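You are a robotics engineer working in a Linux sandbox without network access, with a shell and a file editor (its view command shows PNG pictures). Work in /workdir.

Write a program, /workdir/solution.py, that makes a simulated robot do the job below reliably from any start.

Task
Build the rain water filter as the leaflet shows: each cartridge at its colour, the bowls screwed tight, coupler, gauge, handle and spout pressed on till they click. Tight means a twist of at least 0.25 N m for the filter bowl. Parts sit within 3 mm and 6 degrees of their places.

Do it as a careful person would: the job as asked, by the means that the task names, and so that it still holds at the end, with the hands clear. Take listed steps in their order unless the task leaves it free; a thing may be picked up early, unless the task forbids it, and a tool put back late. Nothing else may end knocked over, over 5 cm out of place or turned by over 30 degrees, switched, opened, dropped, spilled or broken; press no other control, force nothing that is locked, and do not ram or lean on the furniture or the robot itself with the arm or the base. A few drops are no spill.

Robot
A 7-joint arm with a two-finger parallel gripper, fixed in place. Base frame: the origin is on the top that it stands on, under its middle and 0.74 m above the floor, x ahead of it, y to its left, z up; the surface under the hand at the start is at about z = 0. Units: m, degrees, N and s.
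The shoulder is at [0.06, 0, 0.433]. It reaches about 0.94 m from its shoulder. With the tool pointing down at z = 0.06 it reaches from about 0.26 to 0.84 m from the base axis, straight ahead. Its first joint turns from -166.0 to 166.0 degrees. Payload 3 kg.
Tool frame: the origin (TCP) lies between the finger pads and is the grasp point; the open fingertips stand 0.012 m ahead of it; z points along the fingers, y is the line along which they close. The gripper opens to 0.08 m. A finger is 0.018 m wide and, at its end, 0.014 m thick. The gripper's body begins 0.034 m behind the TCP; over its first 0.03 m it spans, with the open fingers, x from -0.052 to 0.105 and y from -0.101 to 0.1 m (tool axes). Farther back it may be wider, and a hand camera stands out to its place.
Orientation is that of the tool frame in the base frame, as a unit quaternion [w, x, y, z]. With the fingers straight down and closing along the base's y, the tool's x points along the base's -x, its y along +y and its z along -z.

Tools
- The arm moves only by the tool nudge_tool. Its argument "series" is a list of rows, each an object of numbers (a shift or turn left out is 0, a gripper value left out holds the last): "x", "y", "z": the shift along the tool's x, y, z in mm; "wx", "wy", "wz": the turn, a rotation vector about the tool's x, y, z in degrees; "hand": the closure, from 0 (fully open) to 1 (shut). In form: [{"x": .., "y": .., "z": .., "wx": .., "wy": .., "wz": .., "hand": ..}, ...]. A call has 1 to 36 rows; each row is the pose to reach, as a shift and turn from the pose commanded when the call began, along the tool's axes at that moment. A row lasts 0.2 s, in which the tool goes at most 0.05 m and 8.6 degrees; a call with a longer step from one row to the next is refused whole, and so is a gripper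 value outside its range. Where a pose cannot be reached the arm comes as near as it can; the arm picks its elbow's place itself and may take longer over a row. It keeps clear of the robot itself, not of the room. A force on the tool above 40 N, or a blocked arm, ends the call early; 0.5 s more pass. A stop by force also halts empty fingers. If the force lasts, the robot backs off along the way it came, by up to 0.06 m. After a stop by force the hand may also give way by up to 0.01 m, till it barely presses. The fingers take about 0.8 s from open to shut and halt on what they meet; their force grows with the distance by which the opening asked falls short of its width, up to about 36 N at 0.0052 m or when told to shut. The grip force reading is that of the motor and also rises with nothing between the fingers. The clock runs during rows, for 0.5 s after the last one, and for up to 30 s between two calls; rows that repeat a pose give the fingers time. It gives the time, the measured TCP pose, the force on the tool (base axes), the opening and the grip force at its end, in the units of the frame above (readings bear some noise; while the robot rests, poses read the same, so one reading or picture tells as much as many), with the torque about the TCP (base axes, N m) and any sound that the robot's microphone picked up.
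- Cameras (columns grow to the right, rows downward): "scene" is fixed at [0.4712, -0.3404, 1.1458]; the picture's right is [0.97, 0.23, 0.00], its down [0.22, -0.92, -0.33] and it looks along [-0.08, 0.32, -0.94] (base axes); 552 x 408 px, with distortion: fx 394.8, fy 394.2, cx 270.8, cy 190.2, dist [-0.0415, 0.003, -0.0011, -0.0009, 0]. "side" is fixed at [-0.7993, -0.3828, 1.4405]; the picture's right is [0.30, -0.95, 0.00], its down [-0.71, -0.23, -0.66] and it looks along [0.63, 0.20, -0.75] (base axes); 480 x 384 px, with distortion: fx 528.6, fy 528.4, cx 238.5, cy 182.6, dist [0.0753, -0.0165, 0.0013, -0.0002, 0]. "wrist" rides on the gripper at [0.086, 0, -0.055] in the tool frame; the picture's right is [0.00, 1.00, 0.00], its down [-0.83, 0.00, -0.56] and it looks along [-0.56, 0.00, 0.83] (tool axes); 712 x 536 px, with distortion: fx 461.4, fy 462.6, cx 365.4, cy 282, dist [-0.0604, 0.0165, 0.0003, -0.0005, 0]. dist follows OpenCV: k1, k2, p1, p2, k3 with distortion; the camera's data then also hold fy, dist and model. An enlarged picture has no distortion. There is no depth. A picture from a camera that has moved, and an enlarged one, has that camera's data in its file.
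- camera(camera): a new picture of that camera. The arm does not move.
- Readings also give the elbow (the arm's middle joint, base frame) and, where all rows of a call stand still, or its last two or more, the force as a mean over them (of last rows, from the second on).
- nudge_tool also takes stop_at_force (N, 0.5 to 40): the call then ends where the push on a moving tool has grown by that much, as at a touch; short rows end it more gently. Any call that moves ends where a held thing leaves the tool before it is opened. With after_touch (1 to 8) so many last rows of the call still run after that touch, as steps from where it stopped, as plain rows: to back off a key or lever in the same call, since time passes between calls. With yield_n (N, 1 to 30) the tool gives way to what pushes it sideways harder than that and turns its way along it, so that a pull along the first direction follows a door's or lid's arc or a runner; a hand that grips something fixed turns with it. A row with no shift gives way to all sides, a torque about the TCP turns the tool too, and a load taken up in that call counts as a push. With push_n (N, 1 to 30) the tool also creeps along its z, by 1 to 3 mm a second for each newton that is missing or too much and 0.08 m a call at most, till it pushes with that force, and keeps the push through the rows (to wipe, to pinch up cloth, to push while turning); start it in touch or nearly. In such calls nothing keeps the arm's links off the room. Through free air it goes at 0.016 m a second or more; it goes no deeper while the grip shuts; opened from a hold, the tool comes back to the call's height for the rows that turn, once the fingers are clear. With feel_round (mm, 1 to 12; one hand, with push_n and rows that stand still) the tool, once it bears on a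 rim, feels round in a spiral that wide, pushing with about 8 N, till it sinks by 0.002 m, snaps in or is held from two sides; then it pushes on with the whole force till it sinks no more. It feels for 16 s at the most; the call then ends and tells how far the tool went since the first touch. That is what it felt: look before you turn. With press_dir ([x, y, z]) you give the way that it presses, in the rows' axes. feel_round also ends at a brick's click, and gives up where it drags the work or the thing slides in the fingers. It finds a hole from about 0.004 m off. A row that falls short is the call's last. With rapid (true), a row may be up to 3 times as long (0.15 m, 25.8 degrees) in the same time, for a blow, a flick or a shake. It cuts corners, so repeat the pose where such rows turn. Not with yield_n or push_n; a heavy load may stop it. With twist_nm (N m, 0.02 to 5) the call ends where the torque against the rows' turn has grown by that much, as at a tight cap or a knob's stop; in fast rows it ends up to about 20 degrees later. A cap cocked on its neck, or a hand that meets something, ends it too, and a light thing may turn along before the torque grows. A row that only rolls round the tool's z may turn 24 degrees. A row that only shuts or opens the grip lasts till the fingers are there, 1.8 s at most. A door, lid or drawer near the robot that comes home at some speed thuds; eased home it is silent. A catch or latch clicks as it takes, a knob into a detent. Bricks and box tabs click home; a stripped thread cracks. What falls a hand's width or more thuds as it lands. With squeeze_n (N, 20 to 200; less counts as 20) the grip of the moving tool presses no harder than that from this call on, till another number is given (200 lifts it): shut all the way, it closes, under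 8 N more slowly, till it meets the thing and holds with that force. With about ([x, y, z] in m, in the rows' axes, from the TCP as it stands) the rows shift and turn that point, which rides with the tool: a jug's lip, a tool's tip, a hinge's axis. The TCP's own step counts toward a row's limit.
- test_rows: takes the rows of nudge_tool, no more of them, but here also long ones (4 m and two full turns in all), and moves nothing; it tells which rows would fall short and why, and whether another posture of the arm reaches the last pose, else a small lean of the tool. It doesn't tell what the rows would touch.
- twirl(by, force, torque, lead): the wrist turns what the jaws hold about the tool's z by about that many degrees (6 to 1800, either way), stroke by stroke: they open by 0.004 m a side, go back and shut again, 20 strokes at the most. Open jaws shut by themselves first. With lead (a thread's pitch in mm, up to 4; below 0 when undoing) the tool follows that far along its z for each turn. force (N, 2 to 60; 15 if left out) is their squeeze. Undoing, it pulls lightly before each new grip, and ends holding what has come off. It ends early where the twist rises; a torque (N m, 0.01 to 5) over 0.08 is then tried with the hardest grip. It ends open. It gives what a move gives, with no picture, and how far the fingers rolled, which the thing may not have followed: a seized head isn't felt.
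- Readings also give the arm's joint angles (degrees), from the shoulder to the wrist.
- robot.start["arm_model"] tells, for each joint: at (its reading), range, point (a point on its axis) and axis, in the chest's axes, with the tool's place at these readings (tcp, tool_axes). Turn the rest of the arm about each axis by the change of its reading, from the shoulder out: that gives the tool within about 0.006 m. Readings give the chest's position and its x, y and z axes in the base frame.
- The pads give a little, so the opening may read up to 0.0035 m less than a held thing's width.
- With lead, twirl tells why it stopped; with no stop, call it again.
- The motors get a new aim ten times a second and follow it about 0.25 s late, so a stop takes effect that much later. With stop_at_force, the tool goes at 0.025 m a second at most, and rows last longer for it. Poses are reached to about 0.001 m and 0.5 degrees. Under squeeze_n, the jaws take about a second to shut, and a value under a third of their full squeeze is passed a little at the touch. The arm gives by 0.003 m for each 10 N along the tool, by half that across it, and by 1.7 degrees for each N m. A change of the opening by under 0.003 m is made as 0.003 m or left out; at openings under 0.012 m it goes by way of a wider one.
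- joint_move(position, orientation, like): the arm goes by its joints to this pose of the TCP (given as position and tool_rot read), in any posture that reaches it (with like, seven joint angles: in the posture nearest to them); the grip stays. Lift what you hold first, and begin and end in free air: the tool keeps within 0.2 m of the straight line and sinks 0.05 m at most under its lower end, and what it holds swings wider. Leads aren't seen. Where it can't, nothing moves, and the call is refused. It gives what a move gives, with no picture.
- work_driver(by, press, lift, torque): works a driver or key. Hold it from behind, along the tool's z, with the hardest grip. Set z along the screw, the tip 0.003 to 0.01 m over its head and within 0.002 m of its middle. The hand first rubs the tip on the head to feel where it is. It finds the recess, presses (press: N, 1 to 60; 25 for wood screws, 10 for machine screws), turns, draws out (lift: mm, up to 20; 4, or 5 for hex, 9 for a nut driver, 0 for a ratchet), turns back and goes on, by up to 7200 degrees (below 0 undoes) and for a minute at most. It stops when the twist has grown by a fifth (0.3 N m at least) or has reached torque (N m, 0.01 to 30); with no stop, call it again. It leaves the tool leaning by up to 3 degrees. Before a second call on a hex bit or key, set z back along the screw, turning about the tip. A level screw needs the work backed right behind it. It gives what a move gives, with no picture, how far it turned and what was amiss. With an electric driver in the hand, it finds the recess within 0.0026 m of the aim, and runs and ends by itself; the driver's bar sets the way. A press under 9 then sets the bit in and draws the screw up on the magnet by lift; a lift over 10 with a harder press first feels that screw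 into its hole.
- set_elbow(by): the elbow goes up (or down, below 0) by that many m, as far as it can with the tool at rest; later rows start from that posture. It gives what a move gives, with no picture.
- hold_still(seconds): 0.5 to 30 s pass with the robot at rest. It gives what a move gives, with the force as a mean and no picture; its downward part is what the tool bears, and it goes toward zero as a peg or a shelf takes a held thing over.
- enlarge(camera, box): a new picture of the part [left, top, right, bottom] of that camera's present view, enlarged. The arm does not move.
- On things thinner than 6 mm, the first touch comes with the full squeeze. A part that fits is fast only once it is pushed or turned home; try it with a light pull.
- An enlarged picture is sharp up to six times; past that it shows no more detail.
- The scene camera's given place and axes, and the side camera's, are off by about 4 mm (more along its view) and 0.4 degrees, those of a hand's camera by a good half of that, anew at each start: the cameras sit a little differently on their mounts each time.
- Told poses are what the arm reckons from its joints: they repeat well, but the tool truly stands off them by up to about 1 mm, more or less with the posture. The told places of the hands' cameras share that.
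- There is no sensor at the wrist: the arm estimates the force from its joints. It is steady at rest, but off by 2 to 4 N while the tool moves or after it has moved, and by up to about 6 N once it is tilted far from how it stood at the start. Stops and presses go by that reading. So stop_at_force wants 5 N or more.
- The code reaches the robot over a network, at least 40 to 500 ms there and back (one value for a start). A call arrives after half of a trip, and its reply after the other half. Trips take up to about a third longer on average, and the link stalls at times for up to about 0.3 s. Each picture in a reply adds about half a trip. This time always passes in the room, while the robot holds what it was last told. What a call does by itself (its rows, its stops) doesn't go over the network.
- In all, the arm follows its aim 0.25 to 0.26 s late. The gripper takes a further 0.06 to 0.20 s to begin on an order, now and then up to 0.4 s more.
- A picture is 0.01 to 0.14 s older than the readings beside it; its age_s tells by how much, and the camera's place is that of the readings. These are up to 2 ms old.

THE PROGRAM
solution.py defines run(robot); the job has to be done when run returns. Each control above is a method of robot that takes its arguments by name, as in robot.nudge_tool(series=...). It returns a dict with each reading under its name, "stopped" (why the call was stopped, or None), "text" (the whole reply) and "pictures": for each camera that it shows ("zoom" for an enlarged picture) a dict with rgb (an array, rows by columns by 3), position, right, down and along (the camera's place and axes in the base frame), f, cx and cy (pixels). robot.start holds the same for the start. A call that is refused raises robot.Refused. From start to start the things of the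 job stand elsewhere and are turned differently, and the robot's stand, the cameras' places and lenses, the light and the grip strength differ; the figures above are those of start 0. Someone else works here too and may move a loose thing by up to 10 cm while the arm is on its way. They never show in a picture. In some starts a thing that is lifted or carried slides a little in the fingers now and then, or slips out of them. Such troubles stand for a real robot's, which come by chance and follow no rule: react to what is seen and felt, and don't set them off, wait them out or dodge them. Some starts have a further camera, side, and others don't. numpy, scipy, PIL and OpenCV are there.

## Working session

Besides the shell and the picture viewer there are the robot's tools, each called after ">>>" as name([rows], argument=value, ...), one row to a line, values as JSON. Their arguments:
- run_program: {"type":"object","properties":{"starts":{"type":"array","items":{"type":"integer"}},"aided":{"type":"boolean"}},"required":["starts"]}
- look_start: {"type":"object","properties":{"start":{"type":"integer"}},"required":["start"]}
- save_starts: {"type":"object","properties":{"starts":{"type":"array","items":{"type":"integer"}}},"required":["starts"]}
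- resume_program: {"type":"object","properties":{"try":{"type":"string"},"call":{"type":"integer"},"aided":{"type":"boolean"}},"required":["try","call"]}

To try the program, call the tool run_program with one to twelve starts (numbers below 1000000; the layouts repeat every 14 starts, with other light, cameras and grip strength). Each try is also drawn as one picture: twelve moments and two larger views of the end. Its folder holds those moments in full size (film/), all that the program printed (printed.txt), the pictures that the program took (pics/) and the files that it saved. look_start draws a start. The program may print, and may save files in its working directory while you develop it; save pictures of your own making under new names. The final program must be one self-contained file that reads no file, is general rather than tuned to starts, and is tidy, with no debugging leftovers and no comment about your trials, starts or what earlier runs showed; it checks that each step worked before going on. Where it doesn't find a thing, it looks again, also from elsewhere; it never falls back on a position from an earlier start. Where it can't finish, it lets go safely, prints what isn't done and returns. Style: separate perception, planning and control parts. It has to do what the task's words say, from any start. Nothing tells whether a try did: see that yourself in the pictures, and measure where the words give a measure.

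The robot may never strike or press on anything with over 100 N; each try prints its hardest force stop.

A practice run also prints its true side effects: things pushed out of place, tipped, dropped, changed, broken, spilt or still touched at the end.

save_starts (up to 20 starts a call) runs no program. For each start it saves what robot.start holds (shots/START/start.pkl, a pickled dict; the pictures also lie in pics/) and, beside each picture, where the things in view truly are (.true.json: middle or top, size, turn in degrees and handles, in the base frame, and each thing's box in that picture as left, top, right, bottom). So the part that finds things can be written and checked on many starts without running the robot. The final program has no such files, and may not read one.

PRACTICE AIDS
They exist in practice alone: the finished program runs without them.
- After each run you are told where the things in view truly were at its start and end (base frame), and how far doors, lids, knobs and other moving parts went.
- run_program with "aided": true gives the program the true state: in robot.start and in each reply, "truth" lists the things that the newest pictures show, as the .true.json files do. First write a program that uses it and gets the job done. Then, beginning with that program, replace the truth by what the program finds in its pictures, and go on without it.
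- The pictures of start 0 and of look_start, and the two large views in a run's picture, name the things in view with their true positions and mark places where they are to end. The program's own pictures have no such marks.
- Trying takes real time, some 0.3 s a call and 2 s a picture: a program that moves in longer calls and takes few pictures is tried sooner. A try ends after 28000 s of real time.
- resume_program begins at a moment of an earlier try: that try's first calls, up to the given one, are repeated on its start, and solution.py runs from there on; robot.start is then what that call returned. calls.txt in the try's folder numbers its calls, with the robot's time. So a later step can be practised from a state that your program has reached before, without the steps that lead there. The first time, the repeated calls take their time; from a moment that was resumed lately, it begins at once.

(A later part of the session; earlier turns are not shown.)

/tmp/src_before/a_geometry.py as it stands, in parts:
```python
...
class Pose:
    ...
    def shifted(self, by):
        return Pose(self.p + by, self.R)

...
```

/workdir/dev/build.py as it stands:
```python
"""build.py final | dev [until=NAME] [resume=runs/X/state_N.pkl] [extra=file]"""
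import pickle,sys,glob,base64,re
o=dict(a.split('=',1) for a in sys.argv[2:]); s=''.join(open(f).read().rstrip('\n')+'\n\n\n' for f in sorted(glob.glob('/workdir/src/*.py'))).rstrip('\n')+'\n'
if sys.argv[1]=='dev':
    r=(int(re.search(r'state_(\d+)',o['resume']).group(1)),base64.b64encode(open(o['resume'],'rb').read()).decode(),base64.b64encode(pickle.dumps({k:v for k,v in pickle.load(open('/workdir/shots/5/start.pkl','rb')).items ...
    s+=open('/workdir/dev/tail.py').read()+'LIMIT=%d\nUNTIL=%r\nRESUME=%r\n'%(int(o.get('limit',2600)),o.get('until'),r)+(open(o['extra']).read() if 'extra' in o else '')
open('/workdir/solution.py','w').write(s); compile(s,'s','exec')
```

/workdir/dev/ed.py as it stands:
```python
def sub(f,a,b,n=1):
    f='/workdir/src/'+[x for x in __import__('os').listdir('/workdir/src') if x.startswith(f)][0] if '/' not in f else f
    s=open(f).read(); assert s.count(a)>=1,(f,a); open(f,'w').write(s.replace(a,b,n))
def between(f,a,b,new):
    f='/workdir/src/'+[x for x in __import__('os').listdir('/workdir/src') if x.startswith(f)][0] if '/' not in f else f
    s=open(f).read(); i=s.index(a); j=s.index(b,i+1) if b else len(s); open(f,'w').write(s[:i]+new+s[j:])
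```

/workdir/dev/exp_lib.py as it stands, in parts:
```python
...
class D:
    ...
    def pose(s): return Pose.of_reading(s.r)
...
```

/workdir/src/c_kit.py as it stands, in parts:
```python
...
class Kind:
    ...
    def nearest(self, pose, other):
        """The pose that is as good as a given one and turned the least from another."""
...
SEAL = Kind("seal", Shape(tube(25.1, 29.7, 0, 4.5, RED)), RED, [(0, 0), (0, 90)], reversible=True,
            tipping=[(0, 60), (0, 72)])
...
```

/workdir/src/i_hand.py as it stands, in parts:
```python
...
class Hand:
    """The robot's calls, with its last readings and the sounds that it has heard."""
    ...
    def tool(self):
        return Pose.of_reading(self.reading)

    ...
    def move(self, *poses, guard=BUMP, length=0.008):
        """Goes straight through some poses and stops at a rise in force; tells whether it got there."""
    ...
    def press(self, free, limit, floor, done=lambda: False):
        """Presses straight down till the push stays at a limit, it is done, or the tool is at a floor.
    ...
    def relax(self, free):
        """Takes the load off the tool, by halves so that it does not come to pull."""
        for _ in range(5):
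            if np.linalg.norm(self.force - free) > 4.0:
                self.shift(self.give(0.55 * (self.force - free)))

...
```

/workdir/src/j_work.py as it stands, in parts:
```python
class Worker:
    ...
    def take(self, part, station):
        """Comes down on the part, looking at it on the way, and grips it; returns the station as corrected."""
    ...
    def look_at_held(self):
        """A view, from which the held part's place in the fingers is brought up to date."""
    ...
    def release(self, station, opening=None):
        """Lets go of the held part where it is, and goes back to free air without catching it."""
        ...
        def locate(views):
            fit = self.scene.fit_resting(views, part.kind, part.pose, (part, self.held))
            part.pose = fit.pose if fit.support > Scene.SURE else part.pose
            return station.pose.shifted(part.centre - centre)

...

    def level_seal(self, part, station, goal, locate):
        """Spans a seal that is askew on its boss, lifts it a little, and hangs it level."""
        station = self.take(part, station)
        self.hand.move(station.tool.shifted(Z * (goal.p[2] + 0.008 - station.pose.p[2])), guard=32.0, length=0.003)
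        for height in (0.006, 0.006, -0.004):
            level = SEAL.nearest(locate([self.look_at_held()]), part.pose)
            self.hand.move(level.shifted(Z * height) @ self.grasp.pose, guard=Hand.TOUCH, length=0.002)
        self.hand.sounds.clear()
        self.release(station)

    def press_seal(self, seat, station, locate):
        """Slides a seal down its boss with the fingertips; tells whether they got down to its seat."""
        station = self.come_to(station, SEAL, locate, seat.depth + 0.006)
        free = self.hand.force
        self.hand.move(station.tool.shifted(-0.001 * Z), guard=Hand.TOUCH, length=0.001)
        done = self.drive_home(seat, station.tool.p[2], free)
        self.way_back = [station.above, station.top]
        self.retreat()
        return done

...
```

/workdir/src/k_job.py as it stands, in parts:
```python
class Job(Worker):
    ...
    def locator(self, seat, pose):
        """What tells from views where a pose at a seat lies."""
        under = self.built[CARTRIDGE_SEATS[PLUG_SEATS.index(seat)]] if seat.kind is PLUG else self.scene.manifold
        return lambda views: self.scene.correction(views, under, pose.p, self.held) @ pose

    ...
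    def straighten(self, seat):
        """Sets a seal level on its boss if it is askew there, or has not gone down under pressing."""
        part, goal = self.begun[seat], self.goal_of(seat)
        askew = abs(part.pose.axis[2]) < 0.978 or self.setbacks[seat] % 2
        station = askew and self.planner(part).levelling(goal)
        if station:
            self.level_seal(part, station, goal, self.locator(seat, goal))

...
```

```bash
cd /workdir && grep -v "refused\|find_parts" runs/048_start105/log.txt | cut -c1-190 | head -150
```

```text
 281    1 ===== seal 2 [113 MB]
 282    1 correction manifold [0. 0. 0.] [0. 0. 0.]
 282    2 seating seal None
 284    5 correction manifold [ 0.43  0.22 -0.15] [0.01 0.06 0.  ]
 284    6 seating seal (np.float64(12.1), 14)
 287   11 enter cost 2.3 tilt 44 w 59 pitch 30 p [219. 118.  63.] q [ 30.   6.  -2. 163.  15.  54.  -1.]
 288   13 find_again seal [218.7 119.5  52.5] d [1.  1.5 0.4] tilt 13
 290   16 find_again seal [218.9 119.3  52.9] d [ 0.3 -0.2  0.4] tilt 13
 293   20 shut gap 57.7 force 40.8
 295   24 fit_held seal 0.61 d [-0.  -0.1 -0.4] [-0.4 -0.4 -0.2]
 295   24 correction manifold [ 0.74 -0.27 -0.59] [ 0.05  0.12 -0.01]
 297   28 fit_held seal 0.64 d [ 0.4  0.2 -0.1] [-0.1  0.4 -0.1]
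 297   29 correction manifold [ 0.63 -0.37 -0.3 ] [0.05 0.12 0.01]
 299   32 fit_held seal 0.65 d [-0.  -0.  -0.1] [-0.1  0.3 -0. ]
 299   32 correction manifold [ 0.83 -0.16 -0.25] [ 0.03  0.11 -0.  ]
 300   35 nudge_tool STOP stopped in row 7: the force on the tool changed by as much as was aske None F [-0.8, -1.3, 3.4] p [0.2142, 0.1197, 0.0642]
 309   43 enter cost 2.1 tilt 0 w 52 pitch 0 p [214. 120.  56.] q [ 20.   9.  27. 162. 156. -11.  71.]
 310   44 correction manifold [ 0.34 -0.31 -0.  ] [-0.01  0.16  0.01]
 312   48 nudge_tool STOP stopped in row 11: the force on the tool changed by as much as was ask None F [-1.5, -0.9, 2.0] p [0.214, 0.1198, 0.0718]
 321   67 press limit 30.0 load [-1.1  2.3 30.8] over floor 6.3
 326   79 correction manifold [ 0.3  -0.17 -0.07] [-0.02  0.18  0.02]
 326   80 seating seal (np.float64(-1.4), 4)
 326   80 ===== seal 1 [308 MB]
 332   87 enter cost 1.3 tilt 0 w 5 pitch 0 p [350. -67.  28.] q [ 81.  26. -73. 165.  76.  25.  67.]
 333   88 find_again seal [331.6 -47.2  16. ] d [1.4 1.7 0.2] tilt 0
 335   93 find_again seal [331.7 -47.2  16.1] d [ 0.  -0.   0.1] tilt 0
 338   96 shut gap 4.4 force 41.4
 346  117 enter cost 1.5 tilt 0 w 5 pitch 0 p [214. 242.  70.] q [ 39.  19.  25. 145. 155. -19. -93.]
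 347  118 fit_held seal 0.71 d [ 0.2 -0.1  0.3] [ 0.1 -0.1  0. ]
 347  118 correction manifold [ 0.33 -0.52 -0.56] [-0.07  0.03 -0.01]
 349  125 fit_held seal 0.71 d [-0.   0.1  0.7] [ 0.1 -0.2  0. ]
 349  125 correction manifold [ 0.35 -0.47 -0.47] [-0.06  0.06 -0.01]
 351  133 nudge_tool STOP stopped in row 30: the force on the tool changed by as much as was ask None F [0.4, -1.2, 1.8] p [0.2151, 0.2416, 0.0704]
 354  138 correction manifold [ 0.16 -0.29 -0.55] [-0.02 -0.04  0.03]
 354  139 seating seal (np.float64(12.6), 1)
 359  144 enter cost 0.8 tilt 30 w 52 pitch 30 p [213. 213.  59.] q [  50.    6.    2.  160.    5.   44. -177.]
 360  146 correction manifold [ 0.69  0.14 -0.09] [0.05 0.1  0.  ]
 362  150 nudge_tool STOP stopped in row 14: the force on the tool changed by as much as was ask None F [0.0, -1.6, 4.9] p [0.2141, 0.2143, 0.0728]
 372  167 press limit 30.0 load [ 2.   0.9 32.7] over floor 5.6
 378  178 correction manifold [ 0.66  0.18 -0.16] [0.02 0.11 0.04]
 378  180 seating seal (np.float64(-1.1), 3)
 378  180 ===== seal 3 [326 MB]
 379  181 correction manifold [ 0.81  0.15 -0.21] [0.01 0.09 0.04]
 379  182 seating seal (np.float64(-0.8), 1)
 385  188 enter cost 3.2 tilt 29 w 59 pitch 30 p [212.  25.  50.] q [ -11.   39.   -3.  147. -155.  -25.   -9.]
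 390  192 nudge_tool STOP stopped in row 3: the force on the tool changed by as much as was aske None F [0.7, -0.8, 1.3] p [0.2115, 0.0247, 0.0554]
 392  194 shut gap 58.0 force 41.1
 394  198 fit_held seal 0.69 d [ 0.4 -0.1 -0.9] [-0.5 -1.8  0.2]
 394  198 correction manifold [ 0.6  -0.01 -0.22] [0.02 0.18 0.03]
 396  201 fit_held seal 0.70 d [ 0.1 -0.1 -0.1] [ 0.1  0.1 -0. ]
 396  201 correction manifold [ 0.6   0.   -0.32] [0.03 0.2  0.07]
 398  204 fit_held seal 0.70 d [-0.1  0.2 -0.1] [ 0. -0.  0.]
 398  205 correction manifold [ 0.54 -0.19 -0.12] [0.02 0.21 0.01]
 399  207 nudge_tool STOP stopped in row 7: the force on the tool changed by as much as was aske None F [-1.4, -1.0, 3.1] p [0.2119, 0.0262, 0.0704]
 410  217 enter cost 2.5 tilt 15 w 52 pitch 15 p [209.  23.  58.] q [-16.  18.  34. 160. 156. -22.  27.]
 411  218 correction manifold [ 0.34 -0.   -0.2 ] [0.05 0.22 0.03]
 413  222 nudge_tool STOP stopped in row 12: the force on the tool changed by as much as was ask None F [-0.4, -1.1, 3.7] p [0.2087, 0.0232, 0.0737]
 420  233 press limit 30.0 load [ 1.7  1.7 28.5] over floor 14.3
 422  235 press limit 36.0 load [ 0.9  3.2 38.5] over floor 14.1
 428  246 correction manifold [ 0.3  -0.18 -0.33] [0.06 0.22 0.03]
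 428  247 seating seal (np.float64(7.8), 14)
 428  247 >> seal 3: it is not yet home
 428  247 ===== seal 3 [326 MB]
 429  249 correction manifold [ 0.29 -0.09 -0.32] [0.05 0.25 0.02]
 429  250 seating seal (np.float64(7.8), 14)
 440  260 enter cost 3.5 tilt 16 w 59 pitch 30 p [209.  24.  58.] q [  17.   17.  -21.  159. -159.  -23.  -25.]
 445  266 nudge_tool STOP stopped in row 7: the force on the tool changed by as much as was aske None F [-1.6, -0.8, 2.0] p [0.2094, 0.0243, 0.0575]
 447  268 shut gap 57.5 force 41.0
 449  271 fit_held seal 0.65 d [ 0.8  0.1 -0.8] [ 0.1  0.  -0. ]
 449  272 correction manifold [ 0.59 -0.18 -0.16] [0.11 0.46 0.1 ]
 451  275 fit_held seal 0.66 d [ 0.3  0.1 -0.2] [-0. -0.  0.]
 451  275 correction manifold [0. 0. 0.] [0. 0. 0.]
 453  278 fit_held seal 0.64 d [-0.1 -0.4 -0.2] [-0.  0. -0.]
 453  278 correction manifold [0. 0. 0.] [0. 0. 0.]
 454  281 nudge_tool STOP stopped in row 7: the force on the tool changed by as much as was aske None F [-0.2, -3.2, 3.7] p [0.2112, 0.0253, 0.0648]
 461  287 enter cost 2.5 tilt 15 w 52 pitch 15 p [209.  23.  58.] q [  44.   19.  -41.  160. -154.  -23.  -37.]
 462  288 correction manifold [ 0.16  0.1  -0.21] [0.06 0.22 0.02]
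 464  292 nudge_tool STOP stopped in row 12: the force on the tool changed by as much as was ask None F [-0.2, -0.6, 3.4] p [0.2092, 0.0235, 0.0741]
 471  303 press limit 30.0 load [ 3.9 -3.  28.6] over floor 14.4
 472  305 nudge_tool STOP stopped in row 6: the force on the tool passed its limit at 42 N (the  None F [1.5, -1.8, 5.1] p [0.2091, 0.0223, 0.067]
 481  317 nudge_tool STOP stopped in row 2: the force on the tool passed its limit at 40 N (the  None F [0.7, -0.2, 3.9] p [0.2098, 0.0227, 0.0586]
 487  329 nudge_tool STOP stopped in row 2: the force on the tool passed its limit at 44 N (the  None F [1.6, -1.7, 6.0] p [0.2098, 0.0227, 0.0586]
 487  329 press limit 36.0 load [ 2.7 -2.1  3.7] over floor 6.4
 490  334 correction manifold [ 0.26 -0.21 -0.2 ] [0.05 0.21 0.  ]
 490  335 seating seal (np.float64(-0.7), 1)
 490  335 ===== cartridge 3 [326 MB]
 490  335 end
```

```bash
cd /workdir && cat > /tmp/e.py <<'E'
exec(open('/workdir/dev/ed.py').read())
between('j','''    def level_seal(self''','''    def press_seal(self''','''    def level_seal(self, seat, part, station, locate):
        """Spans a seal that is askew on its boss, lifts it a little, and takes it most of the way down level."""
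        station = self.take(part, station)
        lift = seat.pose.p[2] + seat.proud + 0.008 - station.pose.p[2]
        self.hand.move(station.tool.shifted(Z * lift), guard=32.0, length=0.003)
        for height in (0.006, 0.006, -0.004):
            free, level = self.hand.force, SEAL.nearest(locate([self.look_at_held()]), part.pose) @ self.grasp.pose
            self.hand.move(level.shifted(Z * height), guard=Hand.TOUCH, length=0.002)
        self.hand.press(free, seat.pushes[0], level.p[2] - seat.proud + 0.006)
        self.hand.relax(free)
        self.hand.sounds.clear()
        self.release(station)

''')
sub('k','self.level_seal(part, station, goal, self.locator(seat, goal))','self.level_seal(seat, part, station, self.locator(seat, goal))')
E
python /tmp/e.py; sed -n 192,212p src/c_kit.py; python dev/build.py dev until="cartridge" limit=150 resume=runs/048_start105/state_0428.pkl
```

```text
    """The two fingers at an opening, in the tool's frame."""
    return Shape(*[Block((-width, side * (gap_mm / 2 + inner), back), (width, side * (gap_mm / 2 + outer), front))
                   for side in (-1, 1) for width, inner, outer, back, front
                   in ((9, 0, 15, -6, 12), (11, 8, 19, -14, -6), (12, 10, 25, -34, -14))])


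class Seat:
    """Where a part goes, in the manifold's frame.

    Heights are in mm: that of its foot when it is home, when it meets the seat's mouth, and when it is let go.
    The pushes (N) are tried in turn to set it.
    """

    def __init__(self, name, kind, place, home, mouth, let_go=None, pushes=(30.0, 36.0), clicks=False, yaw=0.0):
        self.name, self.kind, self.pushes, self.clicks = name, kind, pushes, clicks
        self.pose = Pose((*place, home / 1000), turn(Z, yaw))
        self.depth, self.proud = (mouth - home) / 1000, ((let_go or home) - home) / 1000
        self.seen_within = 0.004 if clicks or kind is BOWL else 0.0025  # a part that seems to sit higher is not home


def on_bosses(kind, *heights, **more):
```

>>> resume_program(try="048_start105", call=428)

```text
start 105: the program ran to its end; ended at 966 s after 58 calls; force stops 0; side effects: none; picture: runs/049_start105/film.png
truly, at the start (base frame, m): bowl seal middle [0.349, 0.141, 0.018], turned -95.0 degrees; mesh cartridge middle [0.287, 0.466, 0.045], turned 130.0 degrees; cartridge plug middle [0.414, -0.208, 0.014], turned -113.0 degrees; bowl seal middle [0.34, 0.046, 0.018], turned -95.0 degrees; sediment cartridge middle [0.211, 0.435, 0.045], turned -147.0 degrees; cartridge plug middle [0.247, -0.123, 0.014], turned 128.0 degrees; bowl seal middle [0.331, -0.049, 0.018], turned -95.0 degrees; carbon cartridge middle [0.076, 0.329, 0.045], turned 131.0 degrees; cartridge plug middle [0.368, -0.322, 0.014], turned 23.0 degrees; filter bowl middle [0.041, 0.484, 0.029], turned -150.0 degrees; filter bowl middle [0.211, 0.583, 0.029], turned 49.0 degrees; filter bowl middle [0.439, 0.414, 0.065], turned -102.0 degrees; hose coupler middle [0.232, -0.246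, 0.062], turned -111.0 degrees; pressure gauge middle [0.152, -0.283, 0.028], turned -111.0 degrees; tap handle middle [0.13, -0.341, 0.041], turned -111.0 degrees; swan neck spout middle [0.177, -0.39, 0.085], turned -21.0 degrees
truly, at the end (base frame, m): bowl seal middle [0.215, 0.12, 0.042], turned -44.0 degrees; mesh cartridge middle [0.287, 0.466, 0.045], turned 130.0 degrees; bowl seal middle [0.215, 0.025, 0.042], turned -100.0 degrees; sediment cartridge middle [0.211, 0.435, 0.045], turned -147.0 degrees; cartridge plug middle [0.002, -0.471, 0.014], turned -83.0 degrees; bowl seal middle [0.214, 0.215, 0.042], turned 36.0 degrees; carbon cartridge middle [0.076, 0.329, 0.045], turned 131.0 degrees; cartridge plug middle [0.368, -0.322, 0.014], turned 23.0 degrees; filter bowl middle [0.041, 0.484, 0.029], turned -150.0 degrees; filter bowl middle [0.211, 0.583, 0.029], turned 49.0 degrees; filter bowl middle [0.439, 0.414, 0.065], turned -102.0 degrees; hose coupler middle [0.232, -0.246, 0.062], turned -111.0 degrees; pressure gauge middle [0.152, -0.283, 0.028], turned -111.0 degrees; tap handle middle [0.13, -0.341, 0.041], turned -111.0 degrees; swan neck spout middle [0.177, -0.39, 0.085], turned -21.0 degrees; seal rest middle [0.342, 0.048, 0.008], turned -96.0 degrees
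```

```bash
cd /workdir && grep -v "refused\|find_parts\|correction" runs/049_start105/log.txt | cut -c1-170 | head -50; ls runs/042_start111/state* runs/042_start102/state* | tr '\n' ' '; grep ">>" runs/042_start111/log.txt | head -8;  grep ">>" runs/042_start102/log.txt | head -12
```

```text
 429    1 ===== seal 3 [113 MB]
 430    3 seating seal (np.float64(7.8), 15)
 441   14 enter cost 3.5 tilt 16 w 59 pitch 30 p [209.  24.  58.] q [  18.   17.  -22.  159. -159.  -23.  -25.]
 447   22 shut gap 57.5 force 41.2
 449   26 fit_held seal 0.64 d [ 0.8  0.  -1. ] [ 0.2  0.2 -0.1]
 451   29 fit_held seal 0.68 d [ 0.4 -0.1 -0.1] [-0.1 -0.2  0. ]
 453   32 fit_held seal 0.67 d [-0.2 -0.1  0.1] [ 0.  0. -0.]
 454   36 nudge_tool STOP stopped in row 6: the force on the tool changed by as much as was aske None F [-0.4, -2.6, 2.5] p [0.2117, 0.0247, 0.0653]
 460   49 press limit 30.0 load [ 5.4 -1.4 14.6] over floor -0.8
 470   63 enter cost 2.5 tilt 15 w 52 pitch 15 p [209.  23.  58.] q [  44.   19.  -41.  160. -154.  -23.  -37.]
 473   69 nudge_tool STOP stopped in row 20: the force on the tool changed by as much as was ask None F [-0.6, -1.2, 4.2] p [0.2091, 0.0231, 0.0648]
 480   81 press limit 30.0 load [ 3.1 -0.6 29.4] over floor 6.3
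 486   94 seating seal (np.float64(-0.6), 0)
 486   94 ===== cartridge 3 [289 MB]
 486   94 end
runs/042_start102/state_0000.pkl runs/042_start102/state_0051.pkl runs/042_start102/state_0100.pkl runs/042_start102/state_0154.pkl runs/042_start102/state_0201.pkl runs/042_start102/state_0247.pkl runs/042_start102/state_0274.pkl runs/042_start102/state_0302.pkl runs/042_start102/state_0328.pkl runs/042_start102/state_0367.pkl runs/042_start102/state_0402.pkl runs/042_start102/state_0437.pkl runs/042_start102/state_0522.pkl runs/042_start102/state_0600.pkl runs/042_start102/state_0670.pkl runs/042_start102/state_0686.pkl runs/042_start102/state_0715.pkl runs/042_start102/state_0775.pkl runs/042_start102/state_0790.pkl runs/042_start102/state_0851.pkl runs/042_start102/state_0867.pkl runs/042_start102/state_0966.pkl runs/042_start102/state_0981.pkl runs/042_start102/state_1016.pkl runs/042_start102/state_1018.pkl runs/042_start102/state_1020.pkl runs/042_start102/state_1022.pkl runs/042_start102/state_1040.pkl runs/042_start102/state_1099.pkl runs/042_start102/state_1101.pkl runs/042_start102/state_1103.pkl runs/042_start111/state_0000.pkl runs/042_start111/state_0084.pkl runs/042_start111/state_0106.pkl runs/042_start111/state_0146.pkl runs/042_start111/state_0205.pkl runs/042_start111/state_0222.pkl runs/042_start111/state_0235.pkl runs/042_start111/state_0247.pkl runs/042_start111/state_0256.pkl runs/042_start111/state_0265.pkl runs/042_start111/state_0274.pkl runs/042_start111/state_0285.pkl  105  303 >> seal 3: it has shifted in the fingers
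 222  485 >> seal 1: it has slipped out of the fingers
 234  505 >> seal 1: it is not where it was
 245  520 >> seal 1: something is in the way
 254  532 >> seal 1: something is in the way
 263  544 >> seal 1: something is in the way
 272  556 >> seal 1: something is in the way
 283  570 >> seal 1: something is in the way
 683 1371 >> DROP strainer mid [645. 212. 295.]
 686 1373 >> strainer: it has slipped out of the fingers
 714 1431 >> strainer: it lies otherwise than it seemed
 787 1567 >> DROP coupler start [ 361. -400.  164.]
 790 1570 >> coupler: it has slipped out of the fingers
 864 1737 >> DROP gauge start [ 158. -234.  162.]
 867 1741 >> gauge: it has slipped out of the fingers
 978 2032 >> DROP spout mid [ 270. -115.  294.]
 981 2035 >> spout: it has slipped out of the fingers
1016 2081 >> spout: the hand cannot get at it
1018 2083 >> spout: the hand cannot get at it
1020 2087 >> spout: the hand cannot get at it
```

```bash
cd /workdir && python dev/build.py dev until="cartridge" limit=260 resume=runs/042_start111/state_0222.pkl
```

```text
(no output)
```

>>> resume_program(try="042_start111", call=222)

```text
start 111: the program ran to its end; ended at 777 s after 88 calls; force stops 0; side effects: none; picture: runs/050_start111/film.png
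truly, at the start (base frame, m): bowl seal middle [0.374, 0.284, 0.018], turned -101.0 degrees; mesh cartridge middle [0.257, 0.42, 0.045], turned 113.0 degrees; cartridge plug middle [0.367, -0.31, 0.014], turned -125.0 degrees; bowl seal middle [0.356, 0.19, 0.018], turned -101.0 degrees; sediment cartridge middle [0.387, 0.408, 0.045], turned 172.0 degrees; cartridge plug middle [0.402, -0.218, 0.014], turned -173.0 degrees; bowl seal middle [0.338, 0.097, 0.018], turned -101.0 degrees; carbon cartridge middle [0.068, 0.355, 0.045], turned -123.0 degrees; cartridge plug middle [0.333, -0.066, 0.014], turned 178.0 degrees; inlet strainer middle [0.409, -0.056, 0.014], turned -160.0 degrees; filter bowl middle [0.15, 0.54, 0.029], turned 89.0 degrees; filter bowl middle [0.258, 0.563, 0.029], turned 66.0 degrees; filter bowl middle [0.411, 0.512, 0.029], turned -137.0 degrees; hose coupler middle [0.262, -0.173, 0.062], turned -89.0 degrees; pressure gauge middle [0.201, -0.236, 0.028], turned -89.0 degrees; tap handle middle [0.201, -0.298, 0.041], turned -89.0 degrees
truly, at the end (base frame, m): bowl seal middle [0.214, 0.214, 0.042], turned -14.0 degrees; mesh cartridge middle [0.257, 0.42, 0.045], turned 113.0 degrees; cartridge plug middle [0.367, -0.31, 0.014], turned -125.0 degrees; bowl seal middle [0.215, 0.12, 0.042], turned -121.0 degrees; sediment cartridge middle [0.387, 0.408, 0.045], turned 172.0 degrees; cartridge plug middle [0.402, -0.218, 0.014], turned -173.0 degrees; bowl seal middle [0.214, 0.025, 0.042], turned -127.0 degrees; carbon cartridge middle [0.068, 0.355, 0.045], turned -123.0 degrees; cartridge plug middle [0.333, -0.066, 0.014], turned 178.0 degrees; inlet strainer middle [0.409, -0.056, 0.014], turned -160.0 degrees; filter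 bowl middle [0.15, 0.54, 0.029], turned 89.0 degrees; filter bowl middle [0.258, 0.563, 0.029], turned 66.0 degrees; filter bowl middle [0.411, 0.512, 0.029], turned -137.0 degrees; hose coupler middle [0.262, -0.173, 0.062], turned -89.0 degrees; pressure gauge middle [0.201, -0.236, 0.028], turned -89.0 degrees; tap handle middle [0.201, -0.298, 0.041], turned -89.0 degrees
seal 1: it is not where it was
```

```bash
cd /workdir && python dev/build.py final && python dev/lint.py && python dev/build.py dev limit=2000
```

```text
once: ['__call__', '__matmul__']
3049 lines; >120: 0 >130: 0 max 120
[]
```

>>> run_program(starts=[140,141,142,143,145,146])

```text
start 140: the program ran to its end; ended at 1982 s after 914 calls; force stops 0; side effects: none; picture: runs/051_start140/film.png
truly, at the start (base frame, m): bowl seal middle [0.58, 0.041, 0.018], turned -145.0 degrees; mesh cartridge middle [0.751, 0.2, 0.045], turned -179.0 degrees; cartridge plug middle [0.172, 0.025, 0.014], turned -131.0 degrees; bowl seal middle [0.502, -0.013, 0.018], turned -145.0 degrees; sediment cartridge middle [0.682, 0.086, 0.045], turned -41.0 degrees; cartridge plug middle [0.335, -0.185, 0.014], turned -76.0 degrees; bowl seal middle [0.424, -0.068, 0.018], turned -145.0 degrees; carbon cartridge middle [0.525, 0.295, 0.045], turned -40.0 degrees; cartridge plug middle [0.15, -0.37, 0.014], turned -161.0 degrees; inlet strainer middle [0.091, -0.385, 0.014], turned -139.0 degrees; filter bowl middle [0.616, 0.222, 0.065], turned -173.0 degrees; filter bowl middle [0.732, 0.352, 0.029], turned -59.0 degrees; filter bowl middle [0.881, 0.241, 0.029], turned -100.0 degrees; hose coupler middle [0.221, -0.177, 0.062], turned -131.0 degrees; pressure gauge middle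 [0.133, -0.183, 0.028], turned -131.0 degrees; tap handle middle [0.093, -0.23, 0.041], turned -131.0 degrees
truly, at the end (base frame, m): bowl seal middle [0.446, 0.141, 0.042], turned -116.0 degrees; mesh cartridge middle [0.445, 0.141, 0.103], turned -17.0 degrees; cartridge plug middle [0.311, 0.008, 0.152], turned -118.0 degrees; bowl seal middle [0.378, 0.074, 0.042], turned -7.0 degrees; sediment cartridge middle [0.378, 0.074, 0.103], turned -103.0 degrees; cartridge plug middle [0.377, 0.074, 0.152], turned -9.0 degrees; bowl seal middle [0.31, 0.007, 0.042], turned 6.0 degrees; carbon cartridge middle [0.311, 0.007, 0.103], turned -125.0 degrees; cartridge plug middle [0.445, 0.141, 0.152], turned -31.0 degrees; inlet strainer middle [0.525, 0.182, 0.076], turned -106.0 degrees; filter bowl middle [0.311, 0.007, 0.11], turned -32.0 degrees; filter bowl middle [0.378, 0.074, 0.11], turned 55.0 degrees; filter bowl middle [0.445, 0.142, 0.11], turned -165.0 degrees; hose coupler middle [0.525, 0.182, 0.087], turned 161.0 degrees; pressure gauge middle [0.486, 0.221, 0.061], turned -136.0 degrees; tap handle middle [0.281, -0.066, 0.068], turned -135.0 degrees
cartridge 1: it has slipped out of the fingers
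plug 3: no way there
plug 1: it has slipped out of the fingers
The filter is built.

start 141: the program ran to its end; ended at 3457 s after 1694 calls; force stops 1, the hardest at 40 N; side effects: none; picture: runs/051_start141/film.png
truly, at the start (base frame, m): bowl seal middle [0.349, 0.503, 0.018], turned -94.0 degrees; mesh cartridge middle [0.167, 0.605, 0.045], turned -71.0 degrees; cartridge plug middle [0.355, 0.248, 0.014], turned -13.0 degrees; bowl seal middle [0.342, 0.408, 0.018], turned -94.0 degrees; sediment cartridge middle [0.298, 0.592, 0.045], turned -62.0 degrees; cartridge plug middle [0.363, 0.091, 0.014], turned 152.0 degrees; bowl seal middle [0.334, 0.313, 0.018], turned -94.0 degrees; carbon cartridge middle [-0.02, 0.485, 0.045], turned -132.0 degrees; cartridge plug middle [0.402, 0.019, 0.014], turned 93.0 degrees; inlet strainer middle [0.361, -0.076, 0.014], turned -115.0 degrees; filter bowl middle [0.094, 0.733, 0.029], turned 69.0 degrees; filter bowl middle [0.246, 0.826, 0.029], turned -115.0 degrees; filter bowl middle [0.304, 0.687, 0.065], turned -68.0 degrees; hose coupler middle [0.296, -0.029, 0.062], turned -90.0 degrees; pressure gauge middle [0.234, -0.09, 0.028], turned -90.0 degrees; tap handle middle [0.234, -0.152, 0.041], turned -90.0 degrees
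truly, at the end (base frame, m): bowl seal middle [0.215, 0.416, 0.042], turned 87.0 degrees; mesh cartridge middle [0.215, 0.415, 0.103], turned -134.0 degrees; cartridge plug middle [0.215, 0.225, 0.152], turned 54.0 degrees; bowl seal middle [0.215, 0.32, 0.042], turned 1.0 degrees; sediment cartridge middle [0.215, 0.319, 0.103], turned -61.0 degrees; cartridge plug middle [0.214, 0.318, 0.152], turned -179.0 degrees; bowl seal middle [0.214, 0.224, 0.042], turned 16.0 degrees; carbon cartridge middle [0.215, 0.224, 0.103], turned -153.0 degrees; cartridge plug middle [0.214, 0.415, 0.152], turned -72.0 degrees; inlet strainer middle [0.243, 0.499, 0.076], turned -41.0 degrees; filter bowl middle [0.215, 0.32, 0.11], turned -126.0 degrees; filter bowl middle [0.215, 0.415, 0.11], turned -123.0 degrees; filter bowl middle [0.215, 0.225, 0.11], turned -76.0 degrees; hose coupler middle [0.243, 0.5, 0.087], turned -36.0 degrees; pressure gauge middle [0.187, 0.5, 0.061], turned -90.0 degrees; tap handle middle [0.245, 0.152, 0.068], turned -90.0 degrees
gauge: it is not where it was
spout: it is not to be found
spout: it is not to be found
spout: it is not to be found
spout: it is not to be found
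spout: it is not to be found
handle: something is in the way
handle: something is in the way
handle: something is in the way
handle: something is in the way
handle: something is in the way
spout: it is not to be found
spout: it is not to be found
The filter is built.

start 142: the program ran to its end; ended at 2300 s after 1104 calls; force stops 1, the hardest at 40 N; side effects: none; picture: runs/051_start142/film.png
truly, at the start (base frame, m): bowl seal middle [0.364, 0.267, 0.018], turned -100.0 degrees; mesh cartridge middle [0.254, 0.526, 0.045], turned -7.0 degrees; cartridge plug middle [0.141, -0.165, 0.014], turned -84.0 degrees; bowl seal middle [0.348, 0.173, 0.018], turned -100.0 degrees; sediment cartridge middle [0.321, 0.373, 0.045], turned 5.0 degrees; cartridge plug middle [0.408, -0.076, 0.014], turned 98.0 degrees; bowl seal middle [0.332, 0.08, 0.018], turned -100.0 degrees; carbon cartridge middle [0.026, 0.282, 0.045], turned -175.0 degrees; cartridge plug middle [0.059, -0.336, 0.029], turned -97.0 degrees; inlet strainer middle [0.4, -0.227, 0.014], turned 30.0 degrees; filter bowl middle [-0.033, 0.404, 0.029], turned -8.0 degrees; filter bowl middle [0.089, 0.565, 0.029], turned 86.0 degrees; filter bowl middle [0.346, 0.571, 0.029], turned 78.0 degrees; hose coupler middle [0.197, -0.228, 0.062], turned -97.0 degrees; pressure gauge middle [0.128, -0.282, 0.028], turned -97.0 degrees; tap handle middle [0.12, -0.344, 0.041], turned -97.0 degrees
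truly, at the end (base frame, m): bowl seal middle [0.214, 0.215, 0.042], turned 121.0 degrees; mesh cartridge middle [0.216, 0.215, 0.103], turned -23.0 degrees; cartridge plug middle [0.215, 0.025, 0.152], turned -15.0 degrees; bowl seal middle [0.214, 0.12, 0.042], turned -46.0 degrees; sediment cartridge middle [0.216, 0.12, 0.103], turned 12.0 degrees; cartridge plug middle [0.215, 0.216, 0.152], turned 133.0 degrees; bowl seal middle [0.214, 0.024, 0.042], turned -124.0 degrees; carbon cartridge middle [0.215, 0.025, 0.103], turned 90.0 degrees; cartridge plug middle [0.215, 0.119, 0.152], turned 59.0 degrees; inlet strainer middle [0.243, 0.299, 0.076], turned -31.0 degrees; filter bowl middle [0.215, 0.025, 0.11], turned 145.0 degrees; filter bowl middle [0.215, 0.215, 0.11], turned -161.0 degrees; filter bowl middle [0.215, 0.12, 0.11], turned -168.0 degrees; hose coupler middle [0.243, 0.3, 0.087], turned 30.0 degrees; pressure gauge middle [0.187, 0.3, 0.061], turned -90.0 degrees; tap handle middle [0.245, -0.048, 0.068], turned -90.0 degrees
plug 2: it lies otherwise than it seemed
plug 2: it is not where it was
plug 2: it is not where it was
bowl 2: it has slipped out of the fingers
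The filter is built.

start 143: the program ran to its end; ended at 2039 s after 981 calls; force stops 0; side effects: none; picture: runs/051_start143/film.png
truly, at the start (base frame, m): bowl seal middle [0.347, 0.209, 0.018], turned -92.0 degrees; mesh cartridge middle [0.306, 0.388, 0.045], turned 124.0 degrees; cartridge plug middle [0.237, -0.136, 0.014], turned 172.0 degrees; bowl seal middle [0.344, 0.114, 0.018], turned -92.0 degrees; sediment cartridge middle [0.303, 0.494, 0.045], turned -170.0 degrees; cartridge plug middle [0.407, -0.221, 0.014], turned -176.0 degrees; bowl seal middle [0.341, 0.019, 0.018], turned -92.0 degrees; carbon cartridge middle [0.136, 0.398, 0.045], turned 122.0 degrees; cartridge plug middle [0.363, -0.344, 0.014], turned -120.0 degrees; inlet strainer middle [0.318, -0.068, 0.014], turned 28.0 degrees; filter bowl middle [-0.034, 0.501, 0.029], turned 101.0 degrees; filter bowl middle [0.206, 0.481, 0.065], turned -69.0 degrees; filter bowl middle [0.251, 0.637, 0.029], turned 51.0 degrees; hose coupler middle [0.231, -0.242, 0.062], turned -111.0 degrees; pressure gauge middle [0.151, -0.279, 0.028], turned -111.0 degrees; tap handle middle [0.13, -0.337, 0.041], turned -111.0 degrees
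truly, at the end (base frame, m): bowl seal middle [0.215, 0.214, 0.042], turned -104.0 degrees; mesh cartridge middle [0.215, 0.214, 0.103], turned 162.0 degrees; cartridge plug middle [0.214, 0.12, 0.152], turned -85.0 degrees; bowl seal middle [0.214, 0.12, 0.042], turned -73.0 degrees; sediment cartridge middle [0.215, 0.12, 0.103], turned 170.0 degrees; cartridge plug middle [0.215, 0.025, 0.152], turned -152.0 degrees; bowl seal middle [0.214, 0.025, 0.042], turned 11.0 degrees; carbon cartridge middle [0.216, 0.025, 0.103], turned -25.0 degrees; cartridge plug middle [0.214, 0.215, 0.152], turned -44.0 degrees; inlet strainer middle [0.243, 0.3, 0.076], turned 78.0 degrees; filter bowl middle [0.215, 0.12, 0.11], turned -123.0 degrees; filter bowl middle [0.215, 0.025, 0.11], turned 35.0 degrees; filter bowl middle [0.215, 0.215, 0.11], turned -138.0 degrees; hose coupler middle [0.243, 0.3, 0.087], turned 40.0 degrees; pressure gauge middle [0.187, 0.3, 0.061], turned -90.0 degrees; tap handle middle [0.245, -0.048, 0.068], turned -90.0 degrees
spout: no way there
The filter is built.

start 145: the program ran to its end; ended at 1888 s after 846 calls; force stops 2, the hardest at 40 N; side effects: none; picture: runs/051_start145/film.png
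truly, at the start (base frame, m): bowl seal middle [0.527, 0.055, 0.018], turned -139.0 degrees; mesh cartridge middle [0.584, 0.287, 0.045], turned -158.0 degrees; cartridge plug middle [0.253, 0.089, 0.014], turned -51.0 degrees; bowl seal middle [0.456, -0.008, 0.018], turned -139.0 degrees; sediment cartridge middle [0.613, 0.202, 0.045], turned 117.0 degrees; cartridge plug middle [0.369, -0.202, 0.014], turned -10.0 degrees; bowl seal middle [0.384, -0.071, 0.018], turned -139.0 degrees; carbon cartridge middle [0.377, 0.299, 0.045], turned -43.0 degrees; cartridge plug middle [0.271, -0.223, 0.014], turned 158.0 degrees; inlet strainer middle [0.035, -0.349, 0.014], turned 8.0 degrees; filter bowl middle [0.575, 0.441, 0.029], turned 138.0 degrees; filter bowl middle [0.697, 0.362, 0.065], turned -141.0 degrees; filter bowl middle [0.8, 0.289, 0.029], turned -19.0 degrees; hose coupler middle [0.206, -0.243, 0.062], turned -132.0 degrees; pressure gauge middle [0.119, -0.247, 0.028], turned -132.0 degrees; tap handle middle [0.077, -0.293, 0.041], turned -132.0 degrees
truly, at the end (base frame, m): bowl seal middle [0.446, 0.141, 0.042], turned -146.0 degrees; mesh cartridge middle [0.445, 0.142, 0.103], turned -146.0 degrees; cartridge plug middle [0.312, 0.006, 0.152], turned 122.0 degrees; bowl seal middle [0.378, 0.074, 0.042], turned -12.0 degrees; sediment cartridge middle [0.378, 0.074, 0.103], turned -175.0 degrees; cartridge plug middle [0.446, 0.142, 0.153], turned -113.0 degrees; bowl seal middle [0.31, 0.007, 0.042], turned -126.0 degrees; carbon cartridge middle [0.311, 0.006, 0.103], turned -75.0 degrees; cartridge plug middle [0.378, 0.075, 0.152], turned 144.0 degrees; filter bowl middle [0.311, 0.007, 0.11], turned 103.0 degrees; filter bowl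 middle [0.378, 0.074, 0.11], turned 22.0 degrees; filter bowl middle [0.445, 0.142, 0.11], turned 147.0 degrees; hose coupler middle [0.525, 0.182, 0.087], turned -111.0 degrees; pressure gauge middle [0.486, 0.221, 0.061], turned -133.0 degrees; tap handle middle [0.281, -0.066, 0.068], turned -135.0 degrees; swan neck spout middle [0.212, -0.017, 0.123], turned -135.0 degrees
plug 2: it is not where it was
The filter is built.

start 146: the program ran to its end; ended at 2127 s after 935 calls; force stops 0; side effects: none; picture: runs/051_start146/film.png
truly, at the start (base frame, m): bowl seal middle [0.562, 0.024, 0.018], turned -133.0 degrees; mesh cartridge middle [0.625, 0.231, 0.045], turned -170.0 degrees; cartridge plug middle [0.181, -0.069, 0.014], turned 37.0 degrees; bowl seal middle [0.497, -0.045, 0.018], turned -133.0 degrees; sediment cartridge middle [0.665, 0.082, 0.045], turned -135.0 degrees; cartridge plug middle [0.19, 0.04, 0.014], turned 16.0 degrees; bowl seal middle [0.432, -0.115, 0.018], turned -133.0 degrees; carbon cartridge middle [0.449, 0.361, 0.045], turned 93.0 degrees; cartridge plug middle [0.24, -0.124, 0.014], turned -30.0 degrees; inlet strainer middle [0.264, -0.221, 0.01], turned 169.0 degrees; filter bowl middle [0.698, 0.402, 0.029], turned -143.0 degrees; filter bowl middle [0.811, 0.355, 0.029], turned 74.0 degrees; filter bowl middle [0.769, 0.193, 0.029], turned 158.0 degrees; hose coupler middle [0.187, -0.246, 0.062], turned -144.0 degrees; pressure gauge middle [0.1, -0.232, 0.028], turned -144.0 degrees; tap handle middle [0.05, -0.269, 0.041], turned -144.0 degrees
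truly, at the end (base frame, m): bowl seal middle [0.446, 0.142, 0.042], turned 164.0 degrees; mesh cartridge middle [0.445, 0.141, 0.103], turned -155.0 degrees; cartridge plug middle [0.444, 0.141, 0.152], turned 120.0 degrees; bowl seal middle [0.378, 0.074, 0.042], turned -29.0 degrees; sediment cartridge middle [0.378, 0.074, 0.103], turned -86.0 degrees; cartridge plug middle [0.31, 0.007, 0.152], turned -68.0 degrees; bowl seal middle [0.31, 0.007, 0.042], turned 27.0 degrees; carbon cartridge middle [0.311, 0.007, 0.103], turned 67.0 degrees; cartridge plug middle [0.378, 0.074, 0.152], turned 137.0 degrees; inlet strainer middle [0.525, 0.182, 0.076], turned -19.0 degrees; filter bowl middle [0.311, 0.007, 0.11], turned 133.0 degrees; filter bowl middle [0.445, 0.142, 0.11], turned -160.0 degrees; filter bowl middle [0.378, 0.074, 0.11], turned -178.0 degrees; hose coupler middle [0.525, 0.182, 0.087], turned 69.0 degrees; pressure gauge middle [0.486, 0.221, 0.061], turned -135.0 degrees; tap handle middle [0.281, -0.066, 0.068], turned -135.0 degrees
bowl 3: it is not where it was
The filter is built.
```

```bash
cd /workdir && awk '/===== gauge/{f=1} f' runs/051_start141/log.txt | grep -v "refused\|correction" | cut -c1-175 | uniq -f2 | head -150
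```

```text
 695 1572 ===== gauge [735 MB]
 699 1619 enter cost 1.2 tilt 47 w 10 pitch 45 p [ 291. -151.   86.] q [-17.   5.   1. 147. -23.  72. -21.]
 700 1621 find_again spout None
 700 1621 >> gauge: it is not where it was
 701 1622 ===== gauge [735 MB]
 707 1626 enter cost 3.0 tilt 0 w 40 pitch 0 p [234. -90.  41.] q [ -73.   25.   21.  164. -130.   12.  -73.]
 708 1628 find_again gauge [234.  -90.2   9.6] d [-0.2 -0.3  1.2] tilt 0
 710 1630 find_again gauge [234.  -90.1   9.8] d [-0.   0.1  0.2] tilt 0
 712 1633 shut gap 38.9 force 29.7
 718 1647 enter cost 0.5 tilt 0 w 40 pitch 0 p [187. 500.  75.] q [ 72.  16.   3. 134.  -2.  29. -73.]
 719 1649 fit_held gauge 0.62 d [ 0.2 -0.2  0. ] [ 0.1  0.3 -0. ]
 721 1657 fit_held gauge 0.63 d [0.3 0.2 0.2] [-0. -0.  0.]
 723 1665 nudge_tool STOP stopped in row 27: the force on the tool changed by as much as was ask None F [0.7, 0.5, 1.3] p [0.1871, 0.4998, 0.077]
 727 1672 nudge_tool STOP None snap F [-2.6, -8.9, 27.0] p [0.187, 0.4993, 0.0756]
 727 1672 press limit 30.0 load [ -2.2 -11.   24.9] over floor 6.1
 735 1685 seating gauge (np.float64(0.2), 0)
 735 1685 ===== spout [735 MB]
 738 1691 study handle [ 299. -189.   16.] doubt True shade 0.00
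 738 1693 find_parts missing ['spout']
 742 1704 find_again handle [ 307.4 -193.    25.5] d [ 8.5 -3.9 25.4] tilt 0
 742 1704 study handle [ 307. -193.   41.] doubt False shade 0.00
 757 1724 find_parts missing ['spout']
 829 1838 study spout [ 313. -308.    9.] doubt True shade 0.00
 829 1838 find_parts missing []
 832 1843 find_again spout None
 835 1847 find_parts missing ['spout']
 860 1877 >> spout: it is not to be found
 860 1877 ===== spout [828 MB]
 877 1897 find_parts missing ['spout']
 965 2012 >> spout: it is not to be found
 965 2012 ===== spout [828 MB]
 981 2031 find_parts missing ['spout']
1069 2144 >> spout: it is not to be found
1069 2144 ===== spout [828 MB]
1085 2162 find_parts missing ['spout']
1146 2246 study spout [ 312. -308.    9.] doubt True shade 0.00
1146 2246 find_parts missing []
1150 2250 find_again spout None
1153 2254 find_parts missing ['spout']
1178 2287 >> spout: it is not to be found
1178 2287 ===== spout [828 MB]
1194 2307 find_parts missing ['spout']
1282 2442 >> spout: it is not to be found
1282 2442 ===== handle [828 MB]
1288 2453 enter cost 0.4 tilt 15 w 8 pitch 15 p [ 307. -193.   57.] q [ -61.   -7.   21.  163.   18.   37. -161.]
1289 2454 find_again handle [ 307.3 -193.3   25.3] d [-0.  -0.3 -0.1] tilt 0
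1290 2456 nudge_tool STOP stopped in row 14: the force on the tool changed by as much as was ask None F [1.1, 1.1, 0.9] p [0.3075, -0.1934, 0.1269]
1290 2456 >> handle: something is in the way
1291 2459 ===== handle [828 MB]
1293 2460 enter cost 0.6 tilt 15 w 8 pitch 15 p [ 307. -193.   57.] q [  -8.   -7.  -34.  163.    7.   36. -153.]
1294 2462 find_again handle [ 307.3 -193.4   25.2] d [-0.1 -0.1 -0.1] tilt 0
1295 2464 nudge_tool STOP stopped in row 13: the force on the tool passed its limit at 40 N (the None F [0.3, 1.4, 0.9] p [0.3071, -0.1937, 0.1271]
1295 2464 >> handle: something is in the way
1296 2466 ===== handle [828 MB]
1299 2469 enter cost 0.8 tilt 15 w 8 pitch 15 p [ 307. -193.   57.] q [ -96.  -11.   59.  162.   29.   40. -169.]
1300 2470 find_again handle [ 307.3 -193.4   25.1] d [ 0.   0.1 -0.1] tilt 0
1301 2472 nudge_tool STOP stopped in row 14: the force on the tool changed by as much as was ask None F [-0.2, 1.1, 0.4] p [0.3075, -0.193, 0.1257]
1301 2472 >> handle: something is in the way
1302 2474 ===== handle [828 MB]
1306 2478 enter cost 1.0 tilt 15 w 8 pitch 15 p [ 307. -193.   57.] q [-146.   37.   92.  161.  -44.   47. -117.]
1307 2479 find_again handle [ 307.2 -193.3   25.1] d [-0.1  0.1 -0. ] tilt 0
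1308 2482 nudge_tool STOP stopped in row 14: the force on the tool changed by as much as was ask None F [0.7, 0.2, 0.9] p [0.307, -0.1925, 0.1253]
1308 2482 >> handle: something is in the way
1309 2485 ===== handle [828 MB]
1316 2492 enter cost 0.9 tilt 45 w 46 pitch 45 p [ 309. -193.   52.] q [-23.   7.  -1. 148. -30.  65. -17.]
1317 2494 find_again handle [ 307.9 -192.8   25. ] d [ 0.8  0.5 -0.1] tilt 0
1318 2497 nudge_tool STOP stopped in row 13: the force on the tool changed by as much as was ask None F [1.1, 0.8, 1.7] p [0.3098, -0.1928, 0.1361]
1318 2497 >> handle: something is in the way
1319 2500 ===== spout [828 MB]
1335 2519 find_parts missing ['spout']
1436 2687 >> spout: it is not to be found
1436 2687 ===== spout [833 MB]
1452 2708 find_parts missing ['spout']
1515 2809 study spout [ 311. -305.    9.] doubt True shade 0.00
1515 2809 find_parts missing []
1518 2813 find_again spout None
1521 2817 find_parts missing ['spout']
1546 2853 >> spout: it is not to be found
1546 2853 ===== spout [833 MB]
1562 2874 find_parts missing ['spout']
1615 2951 study spout [ 390. -208.   82.] doubt True shade 0.00
1615 2951 find_parts missing []
1618 2957 find_again spout [ 379.2 -174.4    5.6] d [-0.4  2.7  0.2] tilt 8
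1618 2957 study spout [ 391. -205.   82.] doubt False shade 0.00
1623 2968 enter cost 1.9 tilt 61 w 10 pitch 60 p [ 395. -172.   95.] q [ 80.  55. -74. 145.   1.  54. -73.]
1624 2970 find_again spout [ 378.1 -175.3    2.4] d [-1.1 -1.  -3.2] tilt 9
1626 2973 find_again spout [ 378.  -175.4    2.6] d [-0.1 -0.1  0.2] tilt 8
1628 2977 shut gap 8.7 force 29.8
1635 2990 enter cost 2.8 tilt 60 w 10 pitch 60 p [197. 133. 134.] q [ -1. -11.   7. 163.  31.  84.  15.]
1636 2993 fit_held spout 0.58 d [ 3.9 -1.3 -4.4] [-0.1  0.2  0.6]
1638 3002 fit_held spout 0.57 d [0.5 0.8 0.1] [-0.1  0.2  0.2]
1640 3008 nudge_tool STOP stopped in row 29: the force on the tool changed by as much as was ask None F [1.9, -1.3, 2.5] p [0.1959, 0.1341, 0.1295]
1642 3011 nudge_tool STOP None snap F [3.0, -5.9, 11.0] p [0.1963, 0.1334, 0.1284]
1642 3011 press limit 30.0 load [ 1.3 -4.9 10.6] over floor 5.7
1651 3023 seating spout (np.float64(1.5), 0)
1651 3023 ===== handle [833 MB]
1655 3026 enter cost 0.9 tilt 45 w 46 pitch 45 p [ 310. -192.   52.] q [-25.  16.  -0. 147. -32.  59. -13.]
1656 3030 find_again handle [ 308.  -192.9   24.8] d [ 0.  -0.1 -0.3] tilt 0
1658 3034 find_again handle [ 308.2 -193.    25. ] d [ 0.2 -0.1  0.2] tilt 0
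1660 3036 shut gap 45.3 force 30.3
1665 3045 enter cost 2.4 tilt 45 w 46 pitch 45 p [247. 152.  79.] q [ 28.  11.  -1. 156.  23.  57.   7.]
1666 3048 fit_held handle 0.78 d [ 1.6  0.1 -2.2] [-0.1 -0.4 -0.1]
1668 3054 fit_held handle 0.78 d [-0.2 -0.2  0.7] [0.  0.2 0.1]
1670 3061 nudge_tool STOP stopped in row 20: the force on the tool changed by as much as was ask None F [2.0, -0.7, 2.2] p [0.2489, 0.152, 0.0805]
1673 3066 nudge_tool STOP None snap F [0.8, -5.0, 20.3] p [0.2489, 0.1518, 0.0793]
1675 3069 press limit 30.0 load [-0.9 -1.7 31.7] over floor 8.3
1684 3083 seating handle (np.float64(0.6), 1)
1684 3083 ===== coupler [833 MB]
1686 3086 seating coupler (np.float64(-0.3), 0)
1686 3086 ===== gauge [833 MB]
1688 3089 seating gauge (np.float64(0.6), 1)
1688 3089 ===== spout [833 MB]
1690 3093 seating spout (np.float64(0.7), 0)
1690 3093 ===== handle [833 MB]
1693 3097 seating handle (np.float64(0.4), 1)
1693 3097 ===== withdrawing [833 MB]
1694 3099 >> The filter is built.
1694 3099 end
```

```bash
cd /workdir && python - <<'E'
import cv2,glob,numpy as np
I=[cv2.imread(f)[600:] for f in sorted(glob.glob('runs/051_*/film.png'))]
I=[cv2.resize(i[:, 40:600],None,fx=.95,fy=.95) for i in I]
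cv2.imwrite('/tmp/m.png',np.vstack([np.hstack(I[:3]),np.hstack(I[3:])]))
E
ls runs/051_start141/film | tail -5
```

```text
07_1545s.png
08_1937s.png
09_2382s.png
10_3259s.png
11_3457s.png
```

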